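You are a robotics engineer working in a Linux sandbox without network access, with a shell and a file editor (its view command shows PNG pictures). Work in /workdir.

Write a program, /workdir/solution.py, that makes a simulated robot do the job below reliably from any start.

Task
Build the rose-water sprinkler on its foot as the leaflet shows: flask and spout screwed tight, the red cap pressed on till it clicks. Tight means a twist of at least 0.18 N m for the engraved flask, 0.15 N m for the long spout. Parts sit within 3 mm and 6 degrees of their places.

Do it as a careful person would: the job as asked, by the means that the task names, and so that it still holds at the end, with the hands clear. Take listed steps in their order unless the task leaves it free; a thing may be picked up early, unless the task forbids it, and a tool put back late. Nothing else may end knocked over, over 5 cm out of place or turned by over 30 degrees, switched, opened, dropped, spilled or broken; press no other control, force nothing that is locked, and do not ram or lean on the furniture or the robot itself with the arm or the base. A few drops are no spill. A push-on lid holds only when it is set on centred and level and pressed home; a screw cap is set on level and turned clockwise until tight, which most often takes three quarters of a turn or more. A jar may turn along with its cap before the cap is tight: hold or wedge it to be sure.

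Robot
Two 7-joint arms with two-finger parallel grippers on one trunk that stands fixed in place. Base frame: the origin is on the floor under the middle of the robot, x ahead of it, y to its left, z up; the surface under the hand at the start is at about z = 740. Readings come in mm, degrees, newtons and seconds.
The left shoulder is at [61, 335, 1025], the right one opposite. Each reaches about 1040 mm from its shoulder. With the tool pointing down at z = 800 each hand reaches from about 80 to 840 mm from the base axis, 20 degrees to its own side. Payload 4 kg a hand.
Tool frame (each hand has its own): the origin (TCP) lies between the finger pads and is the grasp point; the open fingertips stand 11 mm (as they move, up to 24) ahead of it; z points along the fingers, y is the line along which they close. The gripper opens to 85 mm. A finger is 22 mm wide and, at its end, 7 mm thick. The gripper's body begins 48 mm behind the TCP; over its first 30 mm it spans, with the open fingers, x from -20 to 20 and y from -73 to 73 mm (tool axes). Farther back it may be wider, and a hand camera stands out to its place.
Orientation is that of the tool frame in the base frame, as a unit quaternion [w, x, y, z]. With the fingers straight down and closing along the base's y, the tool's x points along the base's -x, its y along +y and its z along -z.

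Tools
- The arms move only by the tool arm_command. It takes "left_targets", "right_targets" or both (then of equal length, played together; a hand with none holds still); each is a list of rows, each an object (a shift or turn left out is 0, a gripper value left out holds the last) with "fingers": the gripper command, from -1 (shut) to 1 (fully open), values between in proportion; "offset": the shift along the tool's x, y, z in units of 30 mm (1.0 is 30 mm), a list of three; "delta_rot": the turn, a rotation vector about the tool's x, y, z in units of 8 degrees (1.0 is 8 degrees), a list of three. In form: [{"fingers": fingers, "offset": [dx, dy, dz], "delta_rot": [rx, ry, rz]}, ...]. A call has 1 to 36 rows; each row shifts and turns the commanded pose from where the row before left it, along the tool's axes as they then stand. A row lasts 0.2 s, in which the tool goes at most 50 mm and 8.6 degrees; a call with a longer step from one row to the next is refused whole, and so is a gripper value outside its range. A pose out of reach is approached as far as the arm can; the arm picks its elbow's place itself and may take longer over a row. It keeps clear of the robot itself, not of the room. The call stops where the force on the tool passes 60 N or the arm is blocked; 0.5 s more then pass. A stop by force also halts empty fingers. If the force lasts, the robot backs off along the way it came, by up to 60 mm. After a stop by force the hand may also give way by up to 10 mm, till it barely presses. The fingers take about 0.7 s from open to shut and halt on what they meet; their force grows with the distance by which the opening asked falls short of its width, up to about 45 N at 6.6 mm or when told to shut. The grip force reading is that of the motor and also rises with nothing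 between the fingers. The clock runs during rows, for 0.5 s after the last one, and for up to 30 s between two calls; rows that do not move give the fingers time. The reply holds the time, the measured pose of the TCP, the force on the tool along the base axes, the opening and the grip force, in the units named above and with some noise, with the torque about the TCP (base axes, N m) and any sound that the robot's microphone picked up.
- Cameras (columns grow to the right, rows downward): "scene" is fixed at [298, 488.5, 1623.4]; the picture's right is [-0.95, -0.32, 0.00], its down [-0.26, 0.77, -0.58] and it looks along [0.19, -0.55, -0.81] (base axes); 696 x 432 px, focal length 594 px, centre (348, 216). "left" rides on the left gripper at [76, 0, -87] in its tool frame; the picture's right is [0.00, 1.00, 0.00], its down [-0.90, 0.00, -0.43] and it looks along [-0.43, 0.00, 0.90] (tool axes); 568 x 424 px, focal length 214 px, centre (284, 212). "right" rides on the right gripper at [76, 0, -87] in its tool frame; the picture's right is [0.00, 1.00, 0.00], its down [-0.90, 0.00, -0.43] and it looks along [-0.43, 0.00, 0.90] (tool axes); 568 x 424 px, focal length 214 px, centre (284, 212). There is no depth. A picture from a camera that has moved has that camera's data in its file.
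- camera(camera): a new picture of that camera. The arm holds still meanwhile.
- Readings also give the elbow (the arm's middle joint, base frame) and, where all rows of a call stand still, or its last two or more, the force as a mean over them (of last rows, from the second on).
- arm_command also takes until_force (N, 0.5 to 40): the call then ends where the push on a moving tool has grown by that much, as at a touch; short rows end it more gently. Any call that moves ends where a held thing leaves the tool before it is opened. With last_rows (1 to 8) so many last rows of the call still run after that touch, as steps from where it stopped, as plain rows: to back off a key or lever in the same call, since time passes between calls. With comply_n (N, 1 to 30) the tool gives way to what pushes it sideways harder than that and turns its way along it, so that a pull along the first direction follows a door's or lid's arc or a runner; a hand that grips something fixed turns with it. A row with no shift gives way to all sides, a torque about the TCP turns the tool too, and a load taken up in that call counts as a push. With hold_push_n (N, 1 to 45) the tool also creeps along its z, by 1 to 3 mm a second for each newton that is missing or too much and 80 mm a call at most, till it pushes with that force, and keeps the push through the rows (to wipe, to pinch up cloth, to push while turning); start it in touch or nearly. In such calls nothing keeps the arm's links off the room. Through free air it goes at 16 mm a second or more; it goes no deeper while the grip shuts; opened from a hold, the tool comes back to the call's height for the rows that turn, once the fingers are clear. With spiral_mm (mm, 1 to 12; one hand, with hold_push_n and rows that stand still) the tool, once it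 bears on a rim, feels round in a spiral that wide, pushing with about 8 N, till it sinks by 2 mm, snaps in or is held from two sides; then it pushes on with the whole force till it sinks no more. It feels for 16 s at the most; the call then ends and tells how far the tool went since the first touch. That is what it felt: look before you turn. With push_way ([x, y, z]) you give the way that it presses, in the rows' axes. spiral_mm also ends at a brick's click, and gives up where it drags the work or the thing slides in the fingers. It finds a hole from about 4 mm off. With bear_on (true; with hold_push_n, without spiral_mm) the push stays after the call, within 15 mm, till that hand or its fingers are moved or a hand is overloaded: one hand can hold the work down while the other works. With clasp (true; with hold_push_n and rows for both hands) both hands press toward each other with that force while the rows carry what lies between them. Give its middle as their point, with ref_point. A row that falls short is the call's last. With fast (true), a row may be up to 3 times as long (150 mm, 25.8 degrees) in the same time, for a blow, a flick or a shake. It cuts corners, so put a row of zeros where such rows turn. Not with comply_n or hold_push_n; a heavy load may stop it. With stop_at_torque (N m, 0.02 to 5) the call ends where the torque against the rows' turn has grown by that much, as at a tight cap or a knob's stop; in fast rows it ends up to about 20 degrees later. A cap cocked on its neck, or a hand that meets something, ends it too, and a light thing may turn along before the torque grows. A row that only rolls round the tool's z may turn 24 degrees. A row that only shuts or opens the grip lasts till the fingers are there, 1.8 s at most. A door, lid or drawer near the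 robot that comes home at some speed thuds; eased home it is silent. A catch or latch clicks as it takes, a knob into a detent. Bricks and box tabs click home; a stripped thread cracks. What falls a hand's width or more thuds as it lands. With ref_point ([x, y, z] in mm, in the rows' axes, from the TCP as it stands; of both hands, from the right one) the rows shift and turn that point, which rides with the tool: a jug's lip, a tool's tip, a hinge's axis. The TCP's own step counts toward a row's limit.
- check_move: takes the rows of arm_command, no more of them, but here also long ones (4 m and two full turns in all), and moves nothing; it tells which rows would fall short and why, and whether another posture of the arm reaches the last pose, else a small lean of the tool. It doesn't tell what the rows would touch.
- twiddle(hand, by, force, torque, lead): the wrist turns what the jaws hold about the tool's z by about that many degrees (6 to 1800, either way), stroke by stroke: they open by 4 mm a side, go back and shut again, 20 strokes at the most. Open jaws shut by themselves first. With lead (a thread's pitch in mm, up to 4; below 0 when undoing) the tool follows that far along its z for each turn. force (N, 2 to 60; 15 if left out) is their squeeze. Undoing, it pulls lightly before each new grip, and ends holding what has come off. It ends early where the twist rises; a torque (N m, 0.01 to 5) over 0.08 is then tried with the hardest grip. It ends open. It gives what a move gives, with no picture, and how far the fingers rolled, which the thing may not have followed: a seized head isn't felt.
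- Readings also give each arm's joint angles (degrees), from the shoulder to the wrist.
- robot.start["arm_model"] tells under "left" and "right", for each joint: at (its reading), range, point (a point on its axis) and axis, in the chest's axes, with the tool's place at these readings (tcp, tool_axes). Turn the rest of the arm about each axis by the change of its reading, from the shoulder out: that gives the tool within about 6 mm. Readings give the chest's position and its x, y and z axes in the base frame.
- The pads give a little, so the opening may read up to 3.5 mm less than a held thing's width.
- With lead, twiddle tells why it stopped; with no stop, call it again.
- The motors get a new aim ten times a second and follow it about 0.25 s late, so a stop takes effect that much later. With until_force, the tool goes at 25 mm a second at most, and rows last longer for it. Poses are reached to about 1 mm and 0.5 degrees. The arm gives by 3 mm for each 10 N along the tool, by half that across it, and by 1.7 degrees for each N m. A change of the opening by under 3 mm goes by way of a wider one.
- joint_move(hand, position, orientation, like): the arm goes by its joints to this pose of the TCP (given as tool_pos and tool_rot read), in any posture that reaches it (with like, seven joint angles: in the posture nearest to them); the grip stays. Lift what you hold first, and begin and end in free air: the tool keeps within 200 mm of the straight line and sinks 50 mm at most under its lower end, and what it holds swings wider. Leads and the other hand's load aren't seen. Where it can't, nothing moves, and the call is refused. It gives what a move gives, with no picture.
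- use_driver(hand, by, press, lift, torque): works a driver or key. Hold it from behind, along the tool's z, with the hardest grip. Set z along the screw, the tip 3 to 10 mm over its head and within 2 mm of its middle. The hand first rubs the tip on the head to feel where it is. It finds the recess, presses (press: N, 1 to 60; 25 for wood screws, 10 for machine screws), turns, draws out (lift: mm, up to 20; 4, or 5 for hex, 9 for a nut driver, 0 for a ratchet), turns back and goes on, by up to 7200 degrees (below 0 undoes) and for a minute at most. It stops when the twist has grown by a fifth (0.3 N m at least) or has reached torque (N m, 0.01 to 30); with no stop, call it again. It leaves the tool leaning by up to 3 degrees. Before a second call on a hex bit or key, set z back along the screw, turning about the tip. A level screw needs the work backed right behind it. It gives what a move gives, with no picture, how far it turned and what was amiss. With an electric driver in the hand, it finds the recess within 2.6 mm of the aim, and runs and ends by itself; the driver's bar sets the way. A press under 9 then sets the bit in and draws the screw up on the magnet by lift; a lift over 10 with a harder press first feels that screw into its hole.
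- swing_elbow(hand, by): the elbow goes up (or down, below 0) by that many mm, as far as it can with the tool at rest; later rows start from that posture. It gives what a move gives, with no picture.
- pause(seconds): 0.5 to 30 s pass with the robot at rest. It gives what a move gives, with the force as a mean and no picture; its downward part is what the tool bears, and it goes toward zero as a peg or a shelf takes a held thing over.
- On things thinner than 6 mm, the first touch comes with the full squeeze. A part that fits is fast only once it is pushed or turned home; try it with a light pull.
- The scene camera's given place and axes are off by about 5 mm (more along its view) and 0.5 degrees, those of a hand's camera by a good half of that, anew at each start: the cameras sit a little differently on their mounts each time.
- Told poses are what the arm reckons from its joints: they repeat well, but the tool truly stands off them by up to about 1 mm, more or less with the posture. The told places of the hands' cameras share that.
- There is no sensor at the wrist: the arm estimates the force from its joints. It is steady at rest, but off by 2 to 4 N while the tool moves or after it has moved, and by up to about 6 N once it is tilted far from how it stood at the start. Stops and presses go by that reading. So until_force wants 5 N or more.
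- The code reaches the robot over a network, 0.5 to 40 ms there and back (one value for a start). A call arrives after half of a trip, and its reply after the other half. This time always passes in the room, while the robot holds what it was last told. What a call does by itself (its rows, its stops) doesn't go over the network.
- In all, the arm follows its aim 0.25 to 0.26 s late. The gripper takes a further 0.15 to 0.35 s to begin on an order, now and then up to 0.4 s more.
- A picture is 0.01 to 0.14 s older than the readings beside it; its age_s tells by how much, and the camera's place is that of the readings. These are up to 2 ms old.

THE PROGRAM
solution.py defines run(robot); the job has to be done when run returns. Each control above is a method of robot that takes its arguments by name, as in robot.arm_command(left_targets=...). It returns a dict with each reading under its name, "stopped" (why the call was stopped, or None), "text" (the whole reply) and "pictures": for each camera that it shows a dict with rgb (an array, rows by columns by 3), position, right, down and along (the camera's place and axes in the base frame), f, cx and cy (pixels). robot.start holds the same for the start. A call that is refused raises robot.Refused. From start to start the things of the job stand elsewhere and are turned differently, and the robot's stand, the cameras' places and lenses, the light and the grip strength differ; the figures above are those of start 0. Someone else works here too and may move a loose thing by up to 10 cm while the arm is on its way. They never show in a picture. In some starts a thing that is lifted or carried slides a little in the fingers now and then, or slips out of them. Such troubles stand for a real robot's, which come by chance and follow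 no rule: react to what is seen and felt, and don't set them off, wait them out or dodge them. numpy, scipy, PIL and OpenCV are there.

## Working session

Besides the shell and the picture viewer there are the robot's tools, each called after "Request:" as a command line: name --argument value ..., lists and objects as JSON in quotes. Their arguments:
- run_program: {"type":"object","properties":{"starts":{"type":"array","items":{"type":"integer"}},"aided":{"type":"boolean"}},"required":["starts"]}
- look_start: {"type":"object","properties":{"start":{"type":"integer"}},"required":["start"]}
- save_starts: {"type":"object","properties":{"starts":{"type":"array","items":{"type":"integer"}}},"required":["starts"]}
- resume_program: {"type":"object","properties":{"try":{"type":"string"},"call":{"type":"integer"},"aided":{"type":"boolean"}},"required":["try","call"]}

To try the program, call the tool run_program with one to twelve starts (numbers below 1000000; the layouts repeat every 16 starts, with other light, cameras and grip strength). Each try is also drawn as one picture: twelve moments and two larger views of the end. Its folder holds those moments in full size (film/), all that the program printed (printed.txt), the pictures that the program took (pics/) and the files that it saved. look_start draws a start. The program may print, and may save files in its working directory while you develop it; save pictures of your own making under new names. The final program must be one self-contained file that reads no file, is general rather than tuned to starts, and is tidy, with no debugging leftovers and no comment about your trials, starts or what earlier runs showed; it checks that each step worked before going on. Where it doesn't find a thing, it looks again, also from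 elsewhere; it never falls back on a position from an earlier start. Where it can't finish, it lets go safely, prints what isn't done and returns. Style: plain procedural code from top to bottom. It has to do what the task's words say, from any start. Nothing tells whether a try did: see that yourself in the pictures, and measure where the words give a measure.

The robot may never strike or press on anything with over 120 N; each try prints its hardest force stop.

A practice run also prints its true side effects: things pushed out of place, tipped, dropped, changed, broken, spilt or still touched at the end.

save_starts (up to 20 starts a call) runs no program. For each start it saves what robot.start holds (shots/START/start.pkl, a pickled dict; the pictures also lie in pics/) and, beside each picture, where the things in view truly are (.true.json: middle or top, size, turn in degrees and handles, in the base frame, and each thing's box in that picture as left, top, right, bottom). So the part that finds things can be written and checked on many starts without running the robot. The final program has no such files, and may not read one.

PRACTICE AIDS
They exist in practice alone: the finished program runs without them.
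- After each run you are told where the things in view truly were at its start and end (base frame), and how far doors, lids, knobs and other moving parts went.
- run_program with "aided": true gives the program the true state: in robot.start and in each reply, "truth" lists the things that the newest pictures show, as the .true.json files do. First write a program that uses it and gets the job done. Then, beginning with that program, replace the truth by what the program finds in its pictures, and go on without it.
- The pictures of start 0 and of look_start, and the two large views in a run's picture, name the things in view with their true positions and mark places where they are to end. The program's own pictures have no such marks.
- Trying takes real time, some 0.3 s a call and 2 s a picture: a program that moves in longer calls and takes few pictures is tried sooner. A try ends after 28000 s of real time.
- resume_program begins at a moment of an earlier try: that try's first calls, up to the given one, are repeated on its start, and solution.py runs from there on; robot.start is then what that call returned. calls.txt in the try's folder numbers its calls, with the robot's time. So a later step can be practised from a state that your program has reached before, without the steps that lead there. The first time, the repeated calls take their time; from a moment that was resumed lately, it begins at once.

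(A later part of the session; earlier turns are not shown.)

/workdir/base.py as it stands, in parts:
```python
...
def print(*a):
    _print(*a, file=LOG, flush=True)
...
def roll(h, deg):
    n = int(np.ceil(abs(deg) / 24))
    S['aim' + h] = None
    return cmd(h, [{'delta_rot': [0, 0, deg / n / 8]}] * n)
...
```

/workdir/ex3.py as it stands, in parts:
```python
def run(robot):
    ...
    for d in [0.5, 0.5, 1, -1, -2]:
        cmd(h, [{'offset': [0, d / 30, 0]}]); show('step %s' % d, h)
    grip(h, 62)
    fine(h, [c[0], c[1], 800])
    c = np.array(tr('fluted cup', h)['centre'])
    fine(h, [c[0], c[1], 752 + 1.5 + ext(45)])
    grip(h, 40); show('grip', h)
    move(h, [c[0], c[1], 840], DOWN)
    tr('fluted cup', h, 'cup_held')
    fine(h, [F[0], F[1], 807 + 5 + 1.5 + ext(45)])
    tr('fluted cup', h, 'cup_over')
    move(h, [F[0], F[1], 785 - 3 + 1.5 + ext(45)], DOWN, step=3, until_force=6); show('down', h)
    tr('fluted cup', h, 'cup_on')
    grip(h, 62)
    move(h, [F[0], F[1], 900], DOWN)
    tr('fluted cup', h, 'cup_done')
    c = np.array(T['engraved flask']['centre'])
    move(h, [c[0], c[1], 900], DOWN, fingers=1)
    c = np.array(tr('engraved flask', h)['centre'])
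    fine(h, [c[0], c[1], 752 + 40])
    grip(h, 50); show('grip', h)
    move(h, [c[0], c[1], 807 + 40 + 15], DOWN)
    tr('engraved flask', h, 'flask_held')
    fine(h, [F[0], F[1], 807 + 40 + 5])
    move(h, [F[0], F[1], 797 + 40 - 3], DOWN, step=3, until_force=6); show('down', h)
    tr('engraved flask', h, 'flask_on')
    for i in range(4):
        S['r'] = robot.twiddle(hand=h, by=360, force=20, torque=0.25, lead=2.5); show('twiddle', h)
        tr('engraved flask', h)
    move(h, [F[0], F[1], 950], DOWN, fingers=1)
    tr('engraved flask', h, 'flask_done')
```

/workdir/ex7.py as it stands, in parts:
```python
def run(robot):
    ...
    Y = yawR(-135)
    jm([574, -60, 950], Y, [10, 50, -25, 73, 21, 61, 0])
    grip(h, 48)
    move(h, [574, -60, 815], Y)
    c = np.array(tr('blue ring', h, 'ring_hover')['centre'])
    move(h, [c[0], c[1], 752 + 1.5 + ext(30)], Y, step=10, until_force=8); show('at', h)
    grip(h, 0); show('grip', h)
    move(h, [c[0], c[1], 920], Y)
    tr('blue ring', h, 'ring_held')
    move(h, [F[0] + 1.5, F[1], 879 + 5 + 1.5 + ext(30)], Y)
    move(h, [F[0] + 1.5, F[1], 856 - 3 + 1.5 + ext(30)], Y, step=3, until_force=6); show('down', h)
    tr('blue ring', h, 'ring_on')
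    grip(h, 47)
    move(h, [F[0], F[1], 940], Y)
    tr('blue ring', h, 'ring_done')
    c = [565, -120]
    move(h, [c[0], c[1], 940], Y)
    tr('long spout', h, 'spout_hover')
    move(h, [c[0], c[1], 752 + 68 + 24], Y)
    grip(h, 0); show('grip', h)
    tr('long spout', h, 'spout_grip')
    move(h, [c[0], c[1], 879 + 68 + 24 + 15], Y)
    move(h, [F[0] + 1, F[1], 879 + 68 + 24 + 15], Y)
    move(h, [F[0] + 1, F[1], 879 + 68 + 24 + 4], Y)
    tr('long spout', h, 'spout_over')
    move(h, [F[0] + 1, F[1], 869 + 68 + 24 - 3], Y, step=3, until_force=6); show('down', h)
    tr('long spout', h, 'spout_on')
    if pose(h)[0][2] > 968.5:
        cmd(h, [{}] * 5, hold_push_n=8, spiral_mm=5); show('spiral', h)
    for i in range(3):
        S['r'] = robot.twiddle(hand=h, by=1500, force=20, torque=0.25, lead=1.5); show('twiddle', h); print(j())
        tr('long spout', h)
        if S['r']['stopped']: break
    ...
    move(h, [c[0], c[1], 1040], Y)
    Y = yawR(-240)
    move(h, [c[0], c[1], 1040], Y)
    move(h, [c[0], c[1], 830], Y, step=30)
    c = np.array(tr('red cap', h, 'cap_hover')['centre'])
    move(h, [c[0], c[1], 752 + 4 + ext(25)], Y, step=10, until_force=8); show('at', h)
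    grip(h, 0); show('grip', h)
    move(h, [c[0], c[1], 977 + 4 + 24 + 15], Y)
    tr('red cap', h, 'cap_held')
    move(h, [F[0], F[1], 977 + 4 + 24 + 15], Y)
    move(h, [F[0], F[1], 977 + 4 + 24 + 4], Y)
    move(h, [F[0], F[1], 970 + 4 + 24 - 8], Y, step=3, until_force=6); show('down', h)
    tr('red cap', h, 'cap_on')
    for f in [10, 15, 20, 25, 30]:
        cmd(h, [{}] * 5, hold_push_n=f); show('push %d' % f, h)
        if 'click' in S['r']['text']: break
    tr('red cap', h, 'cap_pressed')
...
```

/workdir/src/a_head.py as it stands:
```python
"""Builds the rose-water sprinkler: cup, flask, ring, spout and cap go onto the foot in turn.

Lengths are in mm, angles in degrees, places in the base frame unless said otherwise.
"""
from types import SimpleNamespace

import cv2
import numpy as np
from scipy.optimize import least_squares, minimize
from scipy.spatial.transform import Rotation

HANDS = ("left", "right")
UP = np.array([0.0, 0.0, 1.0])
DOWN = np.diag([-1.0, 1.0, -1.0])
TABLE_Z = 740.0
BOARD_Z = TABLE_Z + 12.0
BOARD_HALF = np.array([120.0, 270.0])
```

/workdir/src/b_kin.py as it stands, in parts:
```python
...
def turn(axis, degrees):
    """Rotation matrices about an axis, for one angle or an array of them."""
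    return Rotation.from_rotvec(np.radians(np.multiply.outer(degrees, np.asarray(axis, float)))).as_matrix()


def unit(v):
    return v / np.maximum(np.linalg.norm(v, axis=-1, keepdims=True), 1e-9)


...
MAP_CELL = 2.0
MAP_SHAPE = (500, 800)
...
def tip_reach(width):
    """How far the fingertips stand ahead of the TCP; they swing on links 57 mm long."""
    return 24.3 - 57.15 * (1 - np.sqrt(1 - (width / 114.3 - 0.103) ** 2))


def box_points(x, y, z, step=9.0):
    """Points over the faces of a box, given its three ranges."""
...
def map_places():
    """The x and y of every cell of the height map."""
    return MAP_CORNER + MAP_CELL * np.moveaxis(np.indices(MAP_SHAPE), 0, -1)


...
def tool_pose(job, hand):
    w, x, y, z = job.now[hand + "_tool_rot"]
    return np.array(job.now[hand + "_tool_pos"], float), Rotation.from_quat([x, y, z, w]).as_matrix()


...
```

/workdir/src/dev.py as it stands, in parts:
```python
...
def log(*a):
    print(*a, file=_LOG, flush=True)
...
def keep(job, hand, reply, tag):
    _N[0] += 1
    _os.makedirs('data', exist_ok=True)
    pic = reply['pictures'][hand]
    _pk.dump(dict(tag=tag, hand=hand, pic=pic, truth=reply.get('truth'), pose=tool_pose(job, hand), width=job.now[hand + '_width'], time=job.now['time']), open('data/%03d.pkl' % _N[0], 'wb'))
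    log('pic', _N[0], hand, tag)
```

View /workdir/v/a.png

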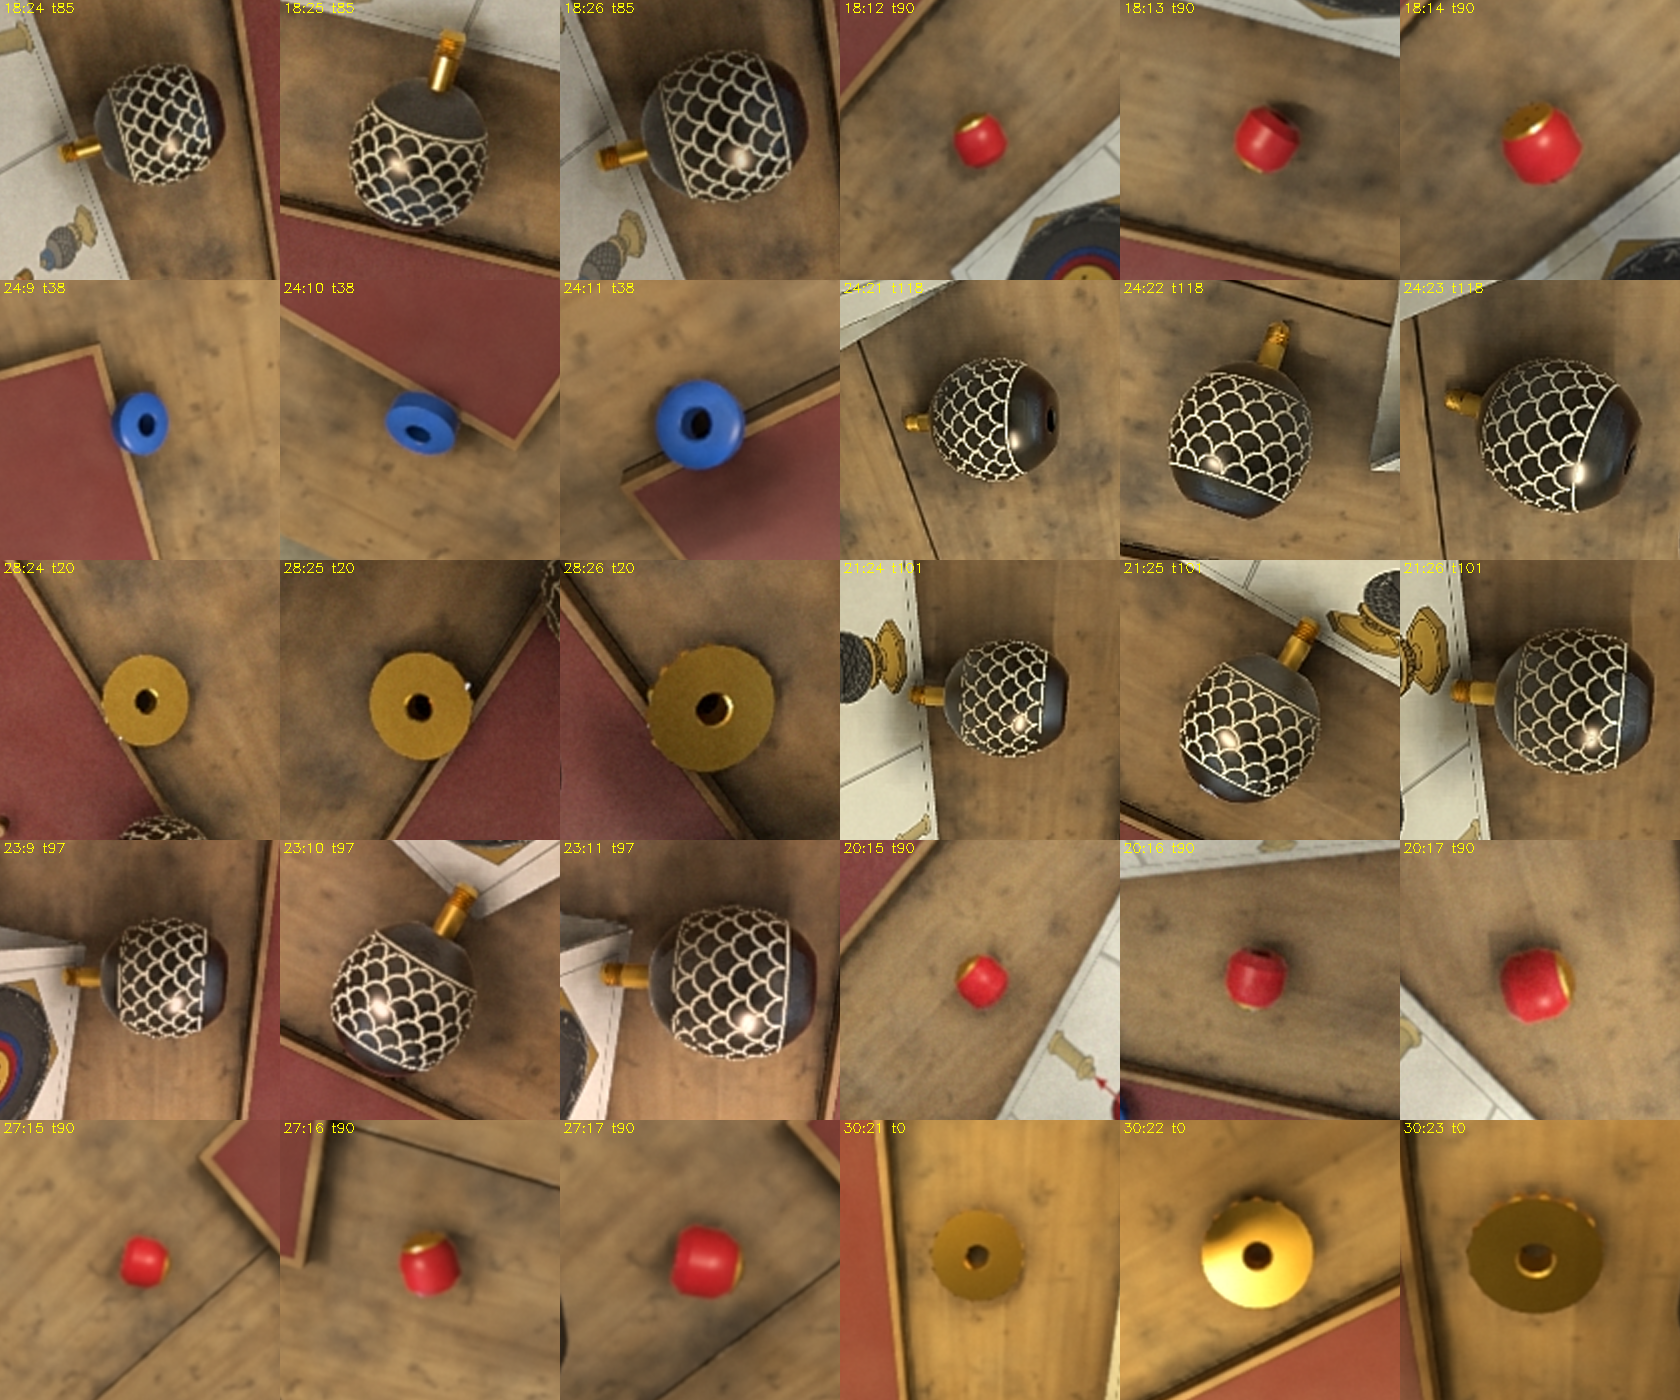

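```bash
cd /workdir
cat > D.py <<'E'
import pickle,glob,numpy as np,cv2
RUNS=sorted(glob.glob('runs/01[12]_start*'),key=lambda r:int(r.split('start')[1]))
def load(r): return [pickle.load(open(f,'rb')) for f in sorted(glob.glob(r+'/data/*.pkl'))]
def tr(d,n):
    t=[t for t in d['truth'] if t['name']==n]; return t[0] if t else None
def proj(p,X):
    v=X-p['position']; z=v@p['along']; return np.stack([p['cx']+p['f']*(v@p['right'])/z,p['cy']+p['f']*(v@p['down'])/z],-1)
E
cat > t1.py <<'E'
from D import *
np.set_printoptions(precision=2,suppress=True,linewidth=200)
for r in RUNS:
    D=load(r); F=np.array(tr(D[2],'sprinkler foot')['centre'])
    for d in D[2:4]:
        p=d['pic']; I=np.log(cv2.GaussianBlur(p['rgb'].astype(np.float32),(0,0),1)+6)
        g=np.stack(np.meshgrid(np.arange(-190,130,4.),np.arange(-330,330,4.)),-1).reshape(-1,2)
        onb=(abs(g)<[105,255]).all(1); off=~(abs(g)<[135,285]).all(1)
        out=[]
        for m,z in((onb,752),(off,740)):
            q=proj(p,np.c_[g[m]+F[:2],np.full(m.sum(),z)]); ok=(q>0).all(1)&(q<[567,240]).all(1); q=q[ok].astype(int)
            c=I[q[:,1],q[:,0]]; uv=np.c_[c[:,0]-c[:,1],c[:,1]-c[:,2],c.mean(1)]
            out.append(np.percentile(uv,[15,50,85],axis=0).T.ravel())
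        print(r[-2:],d['hand'][0],int(p['f']),p['rgb'].shape[:2],'board',out[0],'wood',out[1])
E
python3 t1.py
```

```text
16 l 213 (424, 568) board [0.51 0.65 0.71 0.14 0.16 0.28 3.82 4.07 4.19] wood [0.28 0.3  0.32 0.37 0.42 0.45 4.22 4.56 4.65]
16 r 213 (424, 568) board [0.46 0.59 0.64 0.11 0.12 0.18 4.14 4.44 4.72] wood [0.22 0.24 0.26 0.34 0.38 0.4  4.53 4.77 4.94]
17 l 213 (424, 568) board [0.41 0.54 0.6  0.06 0.08 0.1  4.35 4.51 4.59] wood [0.17 0.19 0.21 0.31 0.35 0.38 4.62 4.9  4.97]
17 r 213 (424, 568) board [0.4  0.53 0.59 0.06 0.07 0.09 4.48 4.69 4.92] wood [0.17 0.19 0.2  0.31 0.34 0.37 4.81 5.01 5.12]
18 l 213 (424, 568) board [0.45 0.58 0.64 0.11 0.13 0.17 4.19 4.34 4.44] wood [0.22 0.24 0.26 0.35 0.4  0.44 4.54 4.75 4.83]
18 r 213 (424, 568) board [0.4  0.53 0.58 0.08 0.09 0.12 4.26 4.48 4.73] wood [0.17 0.19 0.21 0.33 0.36 0.39 4.58 4.8  4.96]
19 l 213 (424, 568) board [0.45 0.58 0.64 0.07 0.09 0.17 4.5  4.68 4.76] wood [0.22 0.24 0.26 0.31 0.34 0.37 4.87 5.07 5.14]
19 r 213 (424, 568) board [0.41 0.57 0.63 0.06 0.08 0.16 4.38 4.63 4.91] wood [0.21 0.22 0.25 0.29 0.33 0.36 4.75 4.96 5.11]
20 l 213 (424, 568) board [0.42 0.55 0.61 0.04 0.06 0.11 4.32 4.47 4.55] wood [0.19 0.2  0.22 0.29 0.33 0.36 4.64 4.86 4.93]
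20 r 213 (424, 568) board [0.39 0.53 0.6  0.06 0.08 0.12 4.3  4.52 4.77] wood [0.17 0.19 0.2  0.31 0.34 0.37 4.66 4.83 4.98]
21 l 213 (424, 568) board [0.44 0.58 0.63 0.16 0.19 0.23 4.16 4.29 4.37] wood [0.22 0.24 0.26 0.41 0.46 0.5  4.47 4.65 4.72]
21 r 213 (424, 568) board [0.46 0.6  0.65 0.15 0.16 0.21 4.21 4.4  4.68] wood [0.23 0.25 0.27 0.39 0.43 0.46 4.48 4.71 4.87]
22 l 213 (424, 568) board [0.44 0.55 0.6  0.07 0.09 0.13 4.54 4.7  4.77] wood [0.18 0.2  0.21 0.3  0.33 0.36 4.9  5.12 5.21]
22 r 213 (424, 568) board [0.42 0.56 0.63 0.08 0.09 0.14 4.46 4.65 4.94] wood [0.2  0.22 0.23 0.3  0.33 0.37 4.84 5.01 5.14]
23 l 213 (424, 568) board [0.41 0.53 0.59 0.01 0.03 0.06 4.24 4.38 4.45] wood [0.16 0.18 0.19 0.24 0.28 0.31 4.57 4.77 4.84]
23 r 213 (424, 568) board [0.51 0.64 0.7  0.09 0.1  0.15 4.17 4.39 4.62] wood [0.27 0.29 0.3  0.32 0.36 0.38 4.56 4.72 4.87]
24 l 213 (424, 568) board [0.41 0.53 0.59 0.11 0.12 0.15 4.36 4.51 4.62] wood [0.18 0.19 0.21 0.34 0.38 0.41 4.69 4.93 5.03]
24 r 213 (424, 568) board [0.44 0.57 0.62 0.11 0.13 0.16 4.29 4.53 4.78] wood [0.21 0.22 0.24 0.35 0.39 0.41 4.64 4.85 5.01]
27 l 213 (424, 568) board [0.43 0.57 0.64 0.11 0.13 0.24 4.12 4.29 4.35] wood [0.21 0.23 0.25 0.34 0.39 0.42 4.48 4.67 4.75]
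27 r 213 (424, 568) board [0.44 0.57 0.63 0.12 0.13 0.17 4.23 4.47 4.71] wood [0.21 0.23 0.24 0.35 0.39 0.42 4.59 4.75 4.95]
28 l 213 (424, 568) board [0.45 0.58 0.64 0.11 0.13 0.16 4.24 4.44 4.53] wood [0.23 0.24 0.26 0.35 0.39 0.43 4.6  4.88 4.95]
28 r 213 (424, 568) board [0.44 0.57 0.62 0.11 0.12 0.14 4.31 4.55 4.78] wood [0.21 0.23 0.24 0.35 0.38 0.41 4.69 4.88 5.02]
29 l 213 (424, 568) board [0.47 0.6  0.66 0.1  0.12 0.14 4.46 4.61 4.69] wood [0.24 0.26 0.27 0.34 0.37 0.4  4.79 4.98 5.07]
29 r 213 (424, 568) board [0.42 0.56 0.62 0.05 0.06 0.1  4.4  4.56 4.78] wood [0.21 0.22 0.23 0.3  0.33 0.35 4.75 4.89 5.01]
30 l 213 (424, 568) board [0.5  0.62 0.67 0.35 0.37 0.39 4.46 4.6  4.67] wood [0.25 0.27 0.28 0.59 0.62 0.65 4.7  4.96 5.03]
30 r 213 (424, 568) board [0.45 0.59 0.65 0.16 0.17 0.19 4.45 4.66 4.88] wood [0.22 0.24 0.26 0.4  0.43 0.46 4.76 4.99 5.09]
31 l 213 (424, 568) board [0.47 0.6  0.66 0.12 0.15 0.24 4.49 4.66 4.74] wood [0.24 0.26 0.29 0.36 0.41 0.44 4.77 5.05 5.13]
31 r 213 (424, 568) board [0.44 0.6  0.64 0.13 0.14 0.22 4.41 4.58 4.86] wood [0.22 0.25 0.27 0.36 0.41 0.46 4.65 4.92 5.07]
```

```bash
cd /workdir; cat > t1.py <<'E'
from D import *
np.set_printoptions(precision=2,suppress=True,linewidth=200)
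for r in (RUNS[0],RUNS[-2]):
    D=load(r); F=np.array(tr(D[2],'sprinkler foot')['centre'])
    for h in ('left','right'):
      o=[]
      for d in D:
        if d['hand']!=h: continue
        p=d['pic']; I=np.log(cv2.GaussianBlur(p['rgb'].astype(np.float32),(0,0),1)+6)
        g=np.stack(np.meshgrid(np.arange(-190,130,4.),np.arange(-330,330,4.)),-1).reshape(-1,2)
        off=~(abs(g)<[135,285]).all(1)
        X=np.c_[g[off]+F[:2],np.full(off.sum(),740)]
        q=proj(p,X); ok=(q>0).all(1)&(q<[567,240]).all(1)&((X-p['position'])@p['along']>0); q=q[ok].astype(int)
        c=I[q[:,1],q[:,0]]; uv=np.c_[c[:,0]-c[:,1],c[:,1]-c[:,2],c.mean(1)]
        o.append(np.median(uv,0))
      print(r[-2:],h); print(np.array(o).T)
print(p.keys(), p['position'],p['right'],p['f'],p['cx'],p['cy'])
import pickle
ims=[]
for n in ['cup_held','flask_held','ring_held','spout_grip','cap_held','cup_over','flask_on','spout_over','cap_on']:
    f=glob.glob('runs/0*_start9/%s.pkl'%n)
    if not f: print('no',n); continue
    a=pickle.load(open(f[-1],'rb')); pics=a[0]['pictures']; k=list(pics)[0]
    im=pics[k]['rgb'][:,:,::-1].copy(); cv2.putText(im,n+' %.1f'%a[1][k+'_width'],(3,12),0,.45,(0,255,255),1); ims.append(im)
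while len(ims)%3: ims.append(ims[0]*0)
cv2.imwrite('v/a.png',np.vstack([np.hstack(ims[i:i+3]) for i in range(0,len(ims),3)]))
E
python3 t1.py
```

```text
16 left
[[0.3  0.3  0.3  0.3  0.3  0.3  0.3  0.3  0.29 0.3  0.31 0.31 0.29 0.3  0.31]
 [0.42 0.42 0.42 0.4  0.41 0.43 0.42 0.42 0.41 0.41 0.43 0.43 0.41 0.41 0.42]
 [4.62 4.56 4.7  4.64 4.41 4.6  4.67 4.62 4.66 4.6  4.38 4.25 4.58 4.51 4.65]]
16 right
[[0.24 0.24 0.24 0.24 0.25 0.24 0.24 0.24 0.24 0.24 0.26]
 [0.38 0.38 0.38 0.38 0.37 0.38 0.37 0.38 0.38 0.38 0.38]
 [4.85 4.77 4.9  4.82 4.68 4.84 4.79 4.91 4.78 4.81 4.56]]
30 left
[[0.27 0.27 0.27 0.26 0.27 0.26 0.26  nan  nan 0.26 0.27 0.27]
 [0.63 0.62 0.63 0.62 0.63 0.62 0.62  nan  nan 0.63 0.63 0.63]
 [4.87 4.96 4.88 4.88 4.77 5.   4.94  nan  nan 5.01 4.91 4.87]]
30 right
[[0.24 0.24 0.24 0.24 0.24 0.24 0.24 0.26 0.24 0.23 0.25  nan 0.24 0.26]
 [0.43 0.43 0.44 0.43 0.42 0.43 0.44 0.44 0.44 0.43 0.45  nan 0.44 0.45]
 [5.   4.99 5.04 4.98 4.98 4.88 4.96 4.82 4.98 4.96 4.85  nan 5.03 4.78]]
dict_keys(['position', 'right', 'down', 'along', 'f', 'cx', 'cy', 'age_s', 'rgb']) [ 566.2 -119.9  982.3] [-0. -1.  0.] 213.5 284.0 212.0
numpy/_core/fromnumeric.py:3860: RuntimeWarning: Mean of empty slice.
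  return _methods._mean(a, axis=axis, dtype=dtype,
numpy/_core/_methods.py:136: RuntimeWarning: invalid value encountered in divide
  ret = um.true_divide(
```

View /workdir/v/a.png

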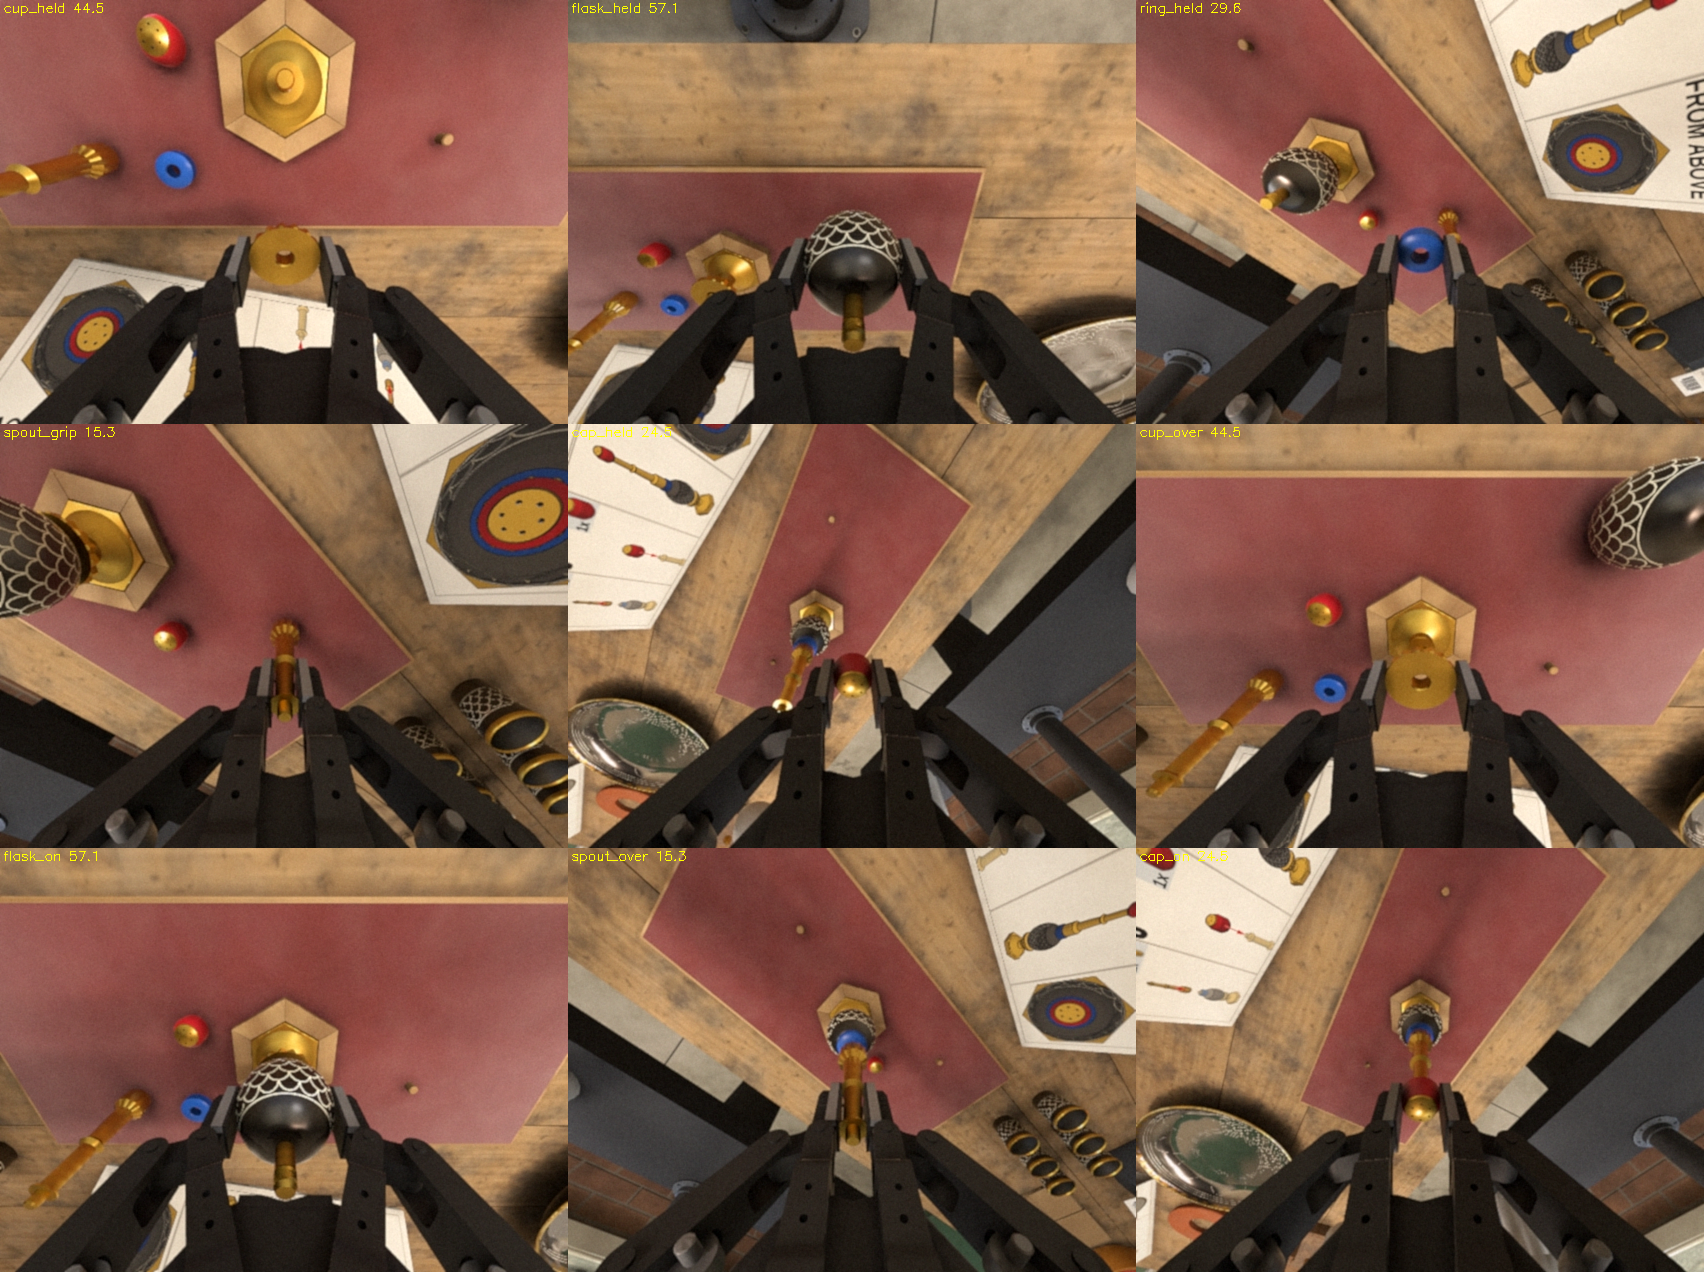

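```bash
cd /workdir; cat > src/c_view.py <<'E'


# ---------------------------------------------------------------- pictures

# A tone is a pixel's log(red / green), log(green / blue) and log brightness.
TO_TONES = np.array([[1, 0, 1 / 3], [-1, 1, 1 / 3], [0, -1, 1 / 3]], np.float32)
WOOD_TONE = np.array([0.23, 0.38, 4.9], np.float32)


def tones_of(rgb, gains=1.0):
    return np.log(cv2.GaussianBlur(rgb.astype(np.float32), (0, 0), 0.7) * np.float32(gains) + 6) @ TO_TONES


def white_balance(picture):
    """Gains for red, green and blue that give the table's wood its usual tone."""
    tones = tones_of(picture["rgb"]).reshape(-1, 3)
    red, yellow, light = tones.T
    wood = tones[(red > 0.1) & (red < 0.42) & (yellow > np.maximum(red, 0.2)) & (yellow < 0.8) & (light > 4)]
    if len(wood) < 2000:
        return np.ones(3)
    return np.exp((WOOD_TONE - np.median(wood, axis=0)) @ np.linalg.inv(TO_TONES))


def ramp(values, none, full):
    return np.clip((values - none) / (full - none), 0, 1)


def camera_pose(view, mount=None):
    """The camera's place and axes, corrected by the shift and turn with which it sits on its mount."""
    mount = view.camera.mount if mount is None else mount
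    return view.place + view.axes @ mount[:3], view.axes @ Rotation.from_rotvec(mount[3:], degrees=True).as_matrix()


def project(view, points, mount=None):
    place, axes = camera_pose(view, mount)
    local = (points - place) @ axes
    return view.centre + view.focal * local[..., :2] / np.maximum(local[..., 2:], 1.0)


def back_project(view, pixel, height):
    """The point at that height which shows at the pixel."""
    place, axes = camera_pose(view)
    ray = axes @ np.append((pixel - view.centre) / view.focal, 1)
    return place + ray * (height - place[2]) / min(ray[2], -1e-3)


def sample(image, pixels):
    """The image's values at a table of pixel places; zero outside it."""
    pixels = np.clip(np.atleast_2d(pixels), -9, 9999).astype(np.float32)
    values = cv2.remap(image, pixels.reshape(-1, *pixels.shape[-2:]), None, cv2.INTER_LINEAR)
    return values.reshape(pixels.shape[:-1] + image.shape[2:])


def laid_flat(view, image, height):
    """An image of the view as it lies on the height map's cells at that height."""
    return sample(image.astype(np.float32), project(view, np.dstack([map_places(), np.full(MAP_SHAPE, height)])))


def new_view(job, hand, picture):
    """A hand camera's picture with its tones and a mask of what the hand does not hide."""
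    view = SimpleNamespace(camera=job.cameras[hand], place=np.array(picture["position"], float), focal=picture["f"],
                           axes=np.array([picture["right"], picture["down"], picture["along"]], float).T,
                           centre=np.array([picture["cx"], picture["cy"]]) - 0.5)
    view.tones = tones_of(picture["rgb"], view.camera.gains)
    view.open = np.zeros(view.tones.shape[:2], np.float32)
    view.open[2:-2, 2:-2] = 1
    place, axes = tool_pose(job, hand)
    half = job.now[hand + "_width"] / 2
    tip = tip_reach(2 * half)
    boxes = [[(-12, 12), (half, half + 9), (tip + 1, tip - 38)], [(-18, 18), (half - 4, half + 30), (tip - 40, -62)],
             [(-20, 20), (0, 75), (-48, -95)]]
    for box in boxes:
        for side in (1, -1):
            pixels = project(view, place + box_points(*box, 200) * [1, side, 1] @ axes.T)
            cv2.fillConvexPoly(view.open, cv2.convexHull(np.rint(pixels).astype(np.int32)), 0)
    return view


def find_edges(view, points, tangents, reach, weights):
    """Seeks the strongest change of tone across a model's outline, near each of its points.

    Returns the edges' pixels, the outline's normals there and the edges' strengths. With one row of
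    weights only a rise of that mix of tones toward the outline's right counts.
    """
    pixels = project(view, points)
    along = unit(project(view, points + 0.1 * tangents) - pixels)
    normals = along[:, ::-1] * [-1, 1]
    offsets = np.arange(-reach - 1.5, reach + 1.6, 0.5)
    lines = pixels[:, None] + offsets[:, None] * normals[:, None]
    tones = sum(sample(view.tones, lines + shift * along[:, None]) for shift in (-1, 0, 1)) / 3
    change = (tones[:, 4:] - tones[:, :-4]) @ np.transpose(weights)
    change = np.maximum(change[..., 0], 0) if len(weights) == 1 else np.linalg.norm(change, axis=-1)
    free = sample(view.open, lines) > 0.99
    peaks = (change[:, 1:-1] >= change[:, :-2]) & (change[:, 1:-1] > change[:, 2:]) & free[:, :-6] & free[:, 6:]
    merit = peaks * np.sqrt(change[:, 1:-1]) * np.exp(-0.5 * (offsets[3:-3] / reach) ** 2)
    rows, best = np.arange(len(pixels)), merit.argmax(1)
    before, peak, after = (change[rows, best + k] for k in range(3))
    shift = offsets[best + 3] + np.clip(0.25 * (after - before) / np.maximum(2 * peak - before - after, 1e-6), -0.5, 0.5)
    return pixels + shift[:, None] * normals, normals, peak * (merit[rows, best] > 0) * free[:, len(offsets) // 2]


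# ---------------------------------------------------------------- the board and the cameras' mounts

def board_red(tones):
    red, yellow = tones[..., 0], tones[..., 1]
    return (red - yellow > 0.1) & (red > 0.25) & (tones[..., 2] > 3.2)


def search_board(views):
    """The middle of the red board with the socket in it, roughly; None if the views do not show it."""
    votes = sum(laid_flat(view, view.open * (2.0 * board_red(view.tones) - 1), BOARD_Z) for view in views)
    votes = np.clip(votes, -1, 1)
    inner, outer, socket = (cv2.boxFilter(votes, -1, tuple(int(2 * h / MAP_CELL) | 1 for h in half[::-1]), normalize=False,
                                          borderType=cv2.BORDER_CONSTANT)
                            for half in (RED_HALF, RED_HALF + 40, (42, 42)))
    match = (2 * inner - outer - 4 * socket) / (4 * RED_HALF.prod() / MAP_CELL ** 2)
    cell = np.unravel_index(match.argmax(), MAP_SHAPE)
    return np.append(map_places()[cell], 0.0) if match[cell] > 0.6 and socket[cell] < 0 else None


def board_outline(eye, board):
    """Points and tangents, in the board's frame, where the red of the board ends as seen from the eye."""
    eye = (eye - [board[0], board[1], 0]) @ turn(UP, board[2])
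    rim = np.array([[1, 1], [1, -1], [-1, -1], [-1, 1]]) * RED_HALF
    socket = turn(UP, np.arange(0, 360, 60))[:, :2, 0] * SOCKET_RADIUS
    points, tangents = [], []
    for corners, count in ((rim, 24), (socket, 10)):
        for a, b in zip(corners, np.roll(corners, -1, 0)):
            hides_its_wall = corners is socket and (eye[:2] - a) @ (a + b) < 0
            line = a + np.linspace(0.08, 0.92, count)[:, None] * (b - a)
            points.append(np.c_[line, np.full(count, SOCKET_Z if hides_its_wall else BOARD_Z)])
            tangents.append(np.tile(np.append(unit(b - a), 0), (count, 1)))
    return np.vstack(points), np.vstack(tangents)


def fit_board(views, board, reaches, calibrate=False):
    """Fits the board's x, y and turn to its edges in the views of one camera, and the camera's mount if asked.

    Returns the board's pose, the mount and the number of the socket's edge points that agree with them.
    """
    camera, start = views[0].camera, np.array(board, float)
    for reach in reaches:
        found = []
        for view in views:
            points, tangents = board_outline(camera_pose(view)[0], board)
            spin = turn(UP, board[2]).T
            pixels, normals, strength = find_edges(view, points @ spin + [board[0], board[1], 0], tangents @ spin,
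                                                   reach, [[1, -1, 0]])
            keep = (strength > 0.1) & board_red(sample(view.tones, pixels + 3 * normals))
            found.append((view, points[keep], pixels[keep], normals[keep]))

        def misses(values):
            mount = values[3:] if calibrate else camera.mount
            spin, shift = turn(UP, values[2]).T, [values[0], values[1], 0]
            errors = [np.sum((project(view, points @ spin + shift, mount) - pixels) * normals, 1)
                      * np.where(on_socket(points), 1.0, 0.5) for view, points, pixels, normals in found]
            return np.concatenate(errors + [(values[:3] - start) / 50, mount / [10, 10, 10, 1, 1, 1]])

        fit = least_squares(misses, np.append(board, camera.mount if calibrate else []), loss="cauchy", f_scale=reach / 8)
        board = fit.x[:3]
        if calibrate:
            camera.mount = fit.x[3:]
    socket = on_socket(np.vstack([points for _, points, _, _ in found]))
    fit_board.last = (fit.fun[:-9], socket, found)  #DEV
    return board, int(np.sum(socket & (abs(fit.fun[:-9]) < 0.7)))


def on_socket(points):
    return np.linalg.norm(points[:, :2], axis=1) < SOCKET_RADIUS + 1
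E
cat >> src/a_head.py <<'E'
RED_HALF = BOARD_HALF - 4.0
SOCKET_RADIUS = 53.0
SOCKET_Z = BOARD_Z + 10.0
E
cat > V.py <<'E'
import glob
from D import *
import sys
log=print
for f in sorted(glob.glob('src/[a-d]_*.py')): exec(compile(open(f).read(),f,'exec'))
np.set_printoptions(precision=2,suppress=True,linewidth=200)
def mkjob(D):
    job=SimpleNamespace(cameras={d['hand']:SimpleNamespace(mount=np.zeros(6),gains=white_balance(d['pic'])) for d in D[:2]})
    return job
def mkview(job,d):
    h=d['hand']; x,y,z,w=Rotation.from_matrix(d['pose'][1]).as_quat()
    job.now={h+'_tool_pos':d['pose'][0],h+'_tool_rot':[w,x,y,z],h+'_width':d['width']}
    v=new_view(job,h,d['pic']); v.d=d; v.rgb=d['pic']['rgb']; return v
E
cat > t2.py <<'E'
exec(open('V.py').read())
import time
for r in RUNS:
    D=load(r); F=np.array(tr(D[2],'sprinkler foot')['centre']); job=mkjob(D)
    V=[mkview(job,d) for d in D if d['tag'] in('start','survey','foot')]
    t0=time.time(); b=search_board(V[:2]); t1=time.time()
    if b is None: print(r,'none'); b=search_board(V[2:4])
    s=''
    for h in HANDS:
        vs=[v for v in V[2:] if v.d['hand']==h]
        bb,n=fit_board(vs,b,(14,8,4,2,2),True)
        e,so,_=fit_board.last
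        s+=f" | {bb-[F[0],F[1],0]} n{n} {job.cameras[h].mount} {np.median(abs(e[so])):.2f} {np.median(abs(e[~so]))*2:.2f}"
    print(r[-2:],b[:2]-F[:2],s,'%.1f %.1f'%(t1-t0,time.time()-t1))
print([repr(x) for x in D[4]['pic']['right']])
E
python3 t2.py
```

```text
16 [-3. -2.]  | [ 0.25 -1.27 -0.37] n225 [-0.87  0.43  5.08 -0.25  0.13  0.41] 0.43 0.43 | [-0.95  0.28  0.14] n243 [ 1.59 -0.36 -4.42 -0.13  0.15 -0.16] 0.34 0.37 0.1 0.3
17 [-3.  2.]  | [-0.29 -1.98 -0.24] n229 [-1.46 -0.28 -2.62 -0.2  -0.45 -0.02] 0.39 0.46 | [-1.51  0.38  0.11] n274 [ 0.31  1.75 -4.41 -0.23 -0.23 -0.01] 0.25 0.43 0.0 0.2
18 [-1.  0.]  | [ 0.56 -1.87 -0.45] n252 [-0.13 -0.96  4.94 -0.42 -0.29  0.26] 0.36 0.43 | [-1.25 -1.31 -0.04] n229 [-2.2  -0.26  1.71  0.01  0.18 -0.09] 0.39 0.50 0.0 0.3
19 [ 1. -2.]  | [-0.39 -1.12 -0.36] n282 [-0.09 -3.55 -0.1  -0.34  0.07  0.16] 0.24 0.30 | [-1.13  1.38  0.33] n273 [ 1.85 -0.44 -3.75 -0.23  0.11 -0.53] 0.16 0.32 0.1 0.2
20 [1. 0.]  | [-0.69 -1.15 -0.29] n254 [ 3.01 -1.81 -0.97 -0.29 -0.35 -0.25] 0.34 0.39 | [0.07 1.32 0.23] n217 [-0.56 -0.   -2.27  0.3   0.26  0.09] 0.44 0.48 0.0 0.3
21 [-1.  2.]  | [-1.69 -0.81 -0.03] n257 [-1.5  -1.99 -1.28 -0.15  0.07 -0.01] 0.36 0.40 | [0.16 1.48 0.01] n244 [-2.17  0.55 -0.52 -0.21 -0.11 -0.05] 0.36 0.36 0.0 0.2
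22 [-1.  2.]  | [-0.42  2.03 -0.22] n287 [ 0.15 -0.81 -3.77 -0.13 -0.18  0.14] 0.21 0.30 | [-0.32  0.14  0.1 ] n256 [-1.69  1.19 -5.53 -0.43 -0.1  -0.18] 0.33 0.43 0.0 0.2
23 [-1.  4.]  | [ 1.66  0.4  -0.01] n274 [-0.4   1.71 -1.87  0.36  0.17 -0.1 ] 0.26 0.42 | [-1.02  0.92  0.39] n257 [-0.4  -1.14  4.12 -0.18 -0.08 -0.17] 0.28 0.38 0.0 0.2
24 [ 1. -2.]  | [1.06 2.02 0.19] n291 [ 2.42 -0.47  4.09  0.03  0.04  0.08] 0.25 0.37 | [ 0.45 -0.3   0.36] n243 [-0.99 -2.36 -3.42 -0.08  0.07 -0.59] 0.35 0.38 0.0 0.2
27 [-1.  2.]  | [ 0.56  0.94 -0.22] n285 [ 0.14  0.43  4.35  0.03 -0.12  0.17] 0.24 0.33 | [ 0.46 -0.91  0.1 ] n181 [-4.72 -2.05 -4.08 -0.27  0.18 -0.21] 0.55 0.44 0.1 0.2
28 [-1.  2.]  | [ 0.05  0.84 -0.25] n267 [-1.42 -3.09 -2.11 -0.24 -0.17  0.23] 0.27 0.61 | [ 0.74 -0.8   0.03] n233 [-0.67  0.98 -2.34 -0.25 -0.01 -0.35] 0.40 0.42 0.0 0.3
29 [ 5. -2.]  | [-0.53 -0.41 -0.18] n276 [ 2.78 -3.4  -5.01 -0.03 -0.17  0.57] 0.30 0.35 | [0.22 0.73 0.16] n169 [-0.59 -2.49 -2.34  0.12  0.24  0.07] 0.53 0.41 0.0 0.2
30 [-1.  2.]  | [ 0.15 -0.94  0.05] n158 [ 3.08  3.28 -3.63  0.11 -0.21 -0.46] 0.62 0.64 | [-2.04 -0.27  0.16] n264 [-0.73 -3.68 -2.99 -0.23  0.01 -0.05] 0.26 0.41 0.0 0.3
31 [-1.  0.]  | [-1.74 -1.02 -0.24] n289 [-0.01 -0.84  0.86 -0.3  -0.03  0.26] 0.20 0.23 | [0.89 0.63 0.09] n279 [-1.25  1.01 -5.4  -0.18 -0.22 -0.34] 0.24 0.29 0.0 0.2
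['np.float64(0.3396)', 'np.float64(0.9406)', 'np.float64(-0.0035)']
```

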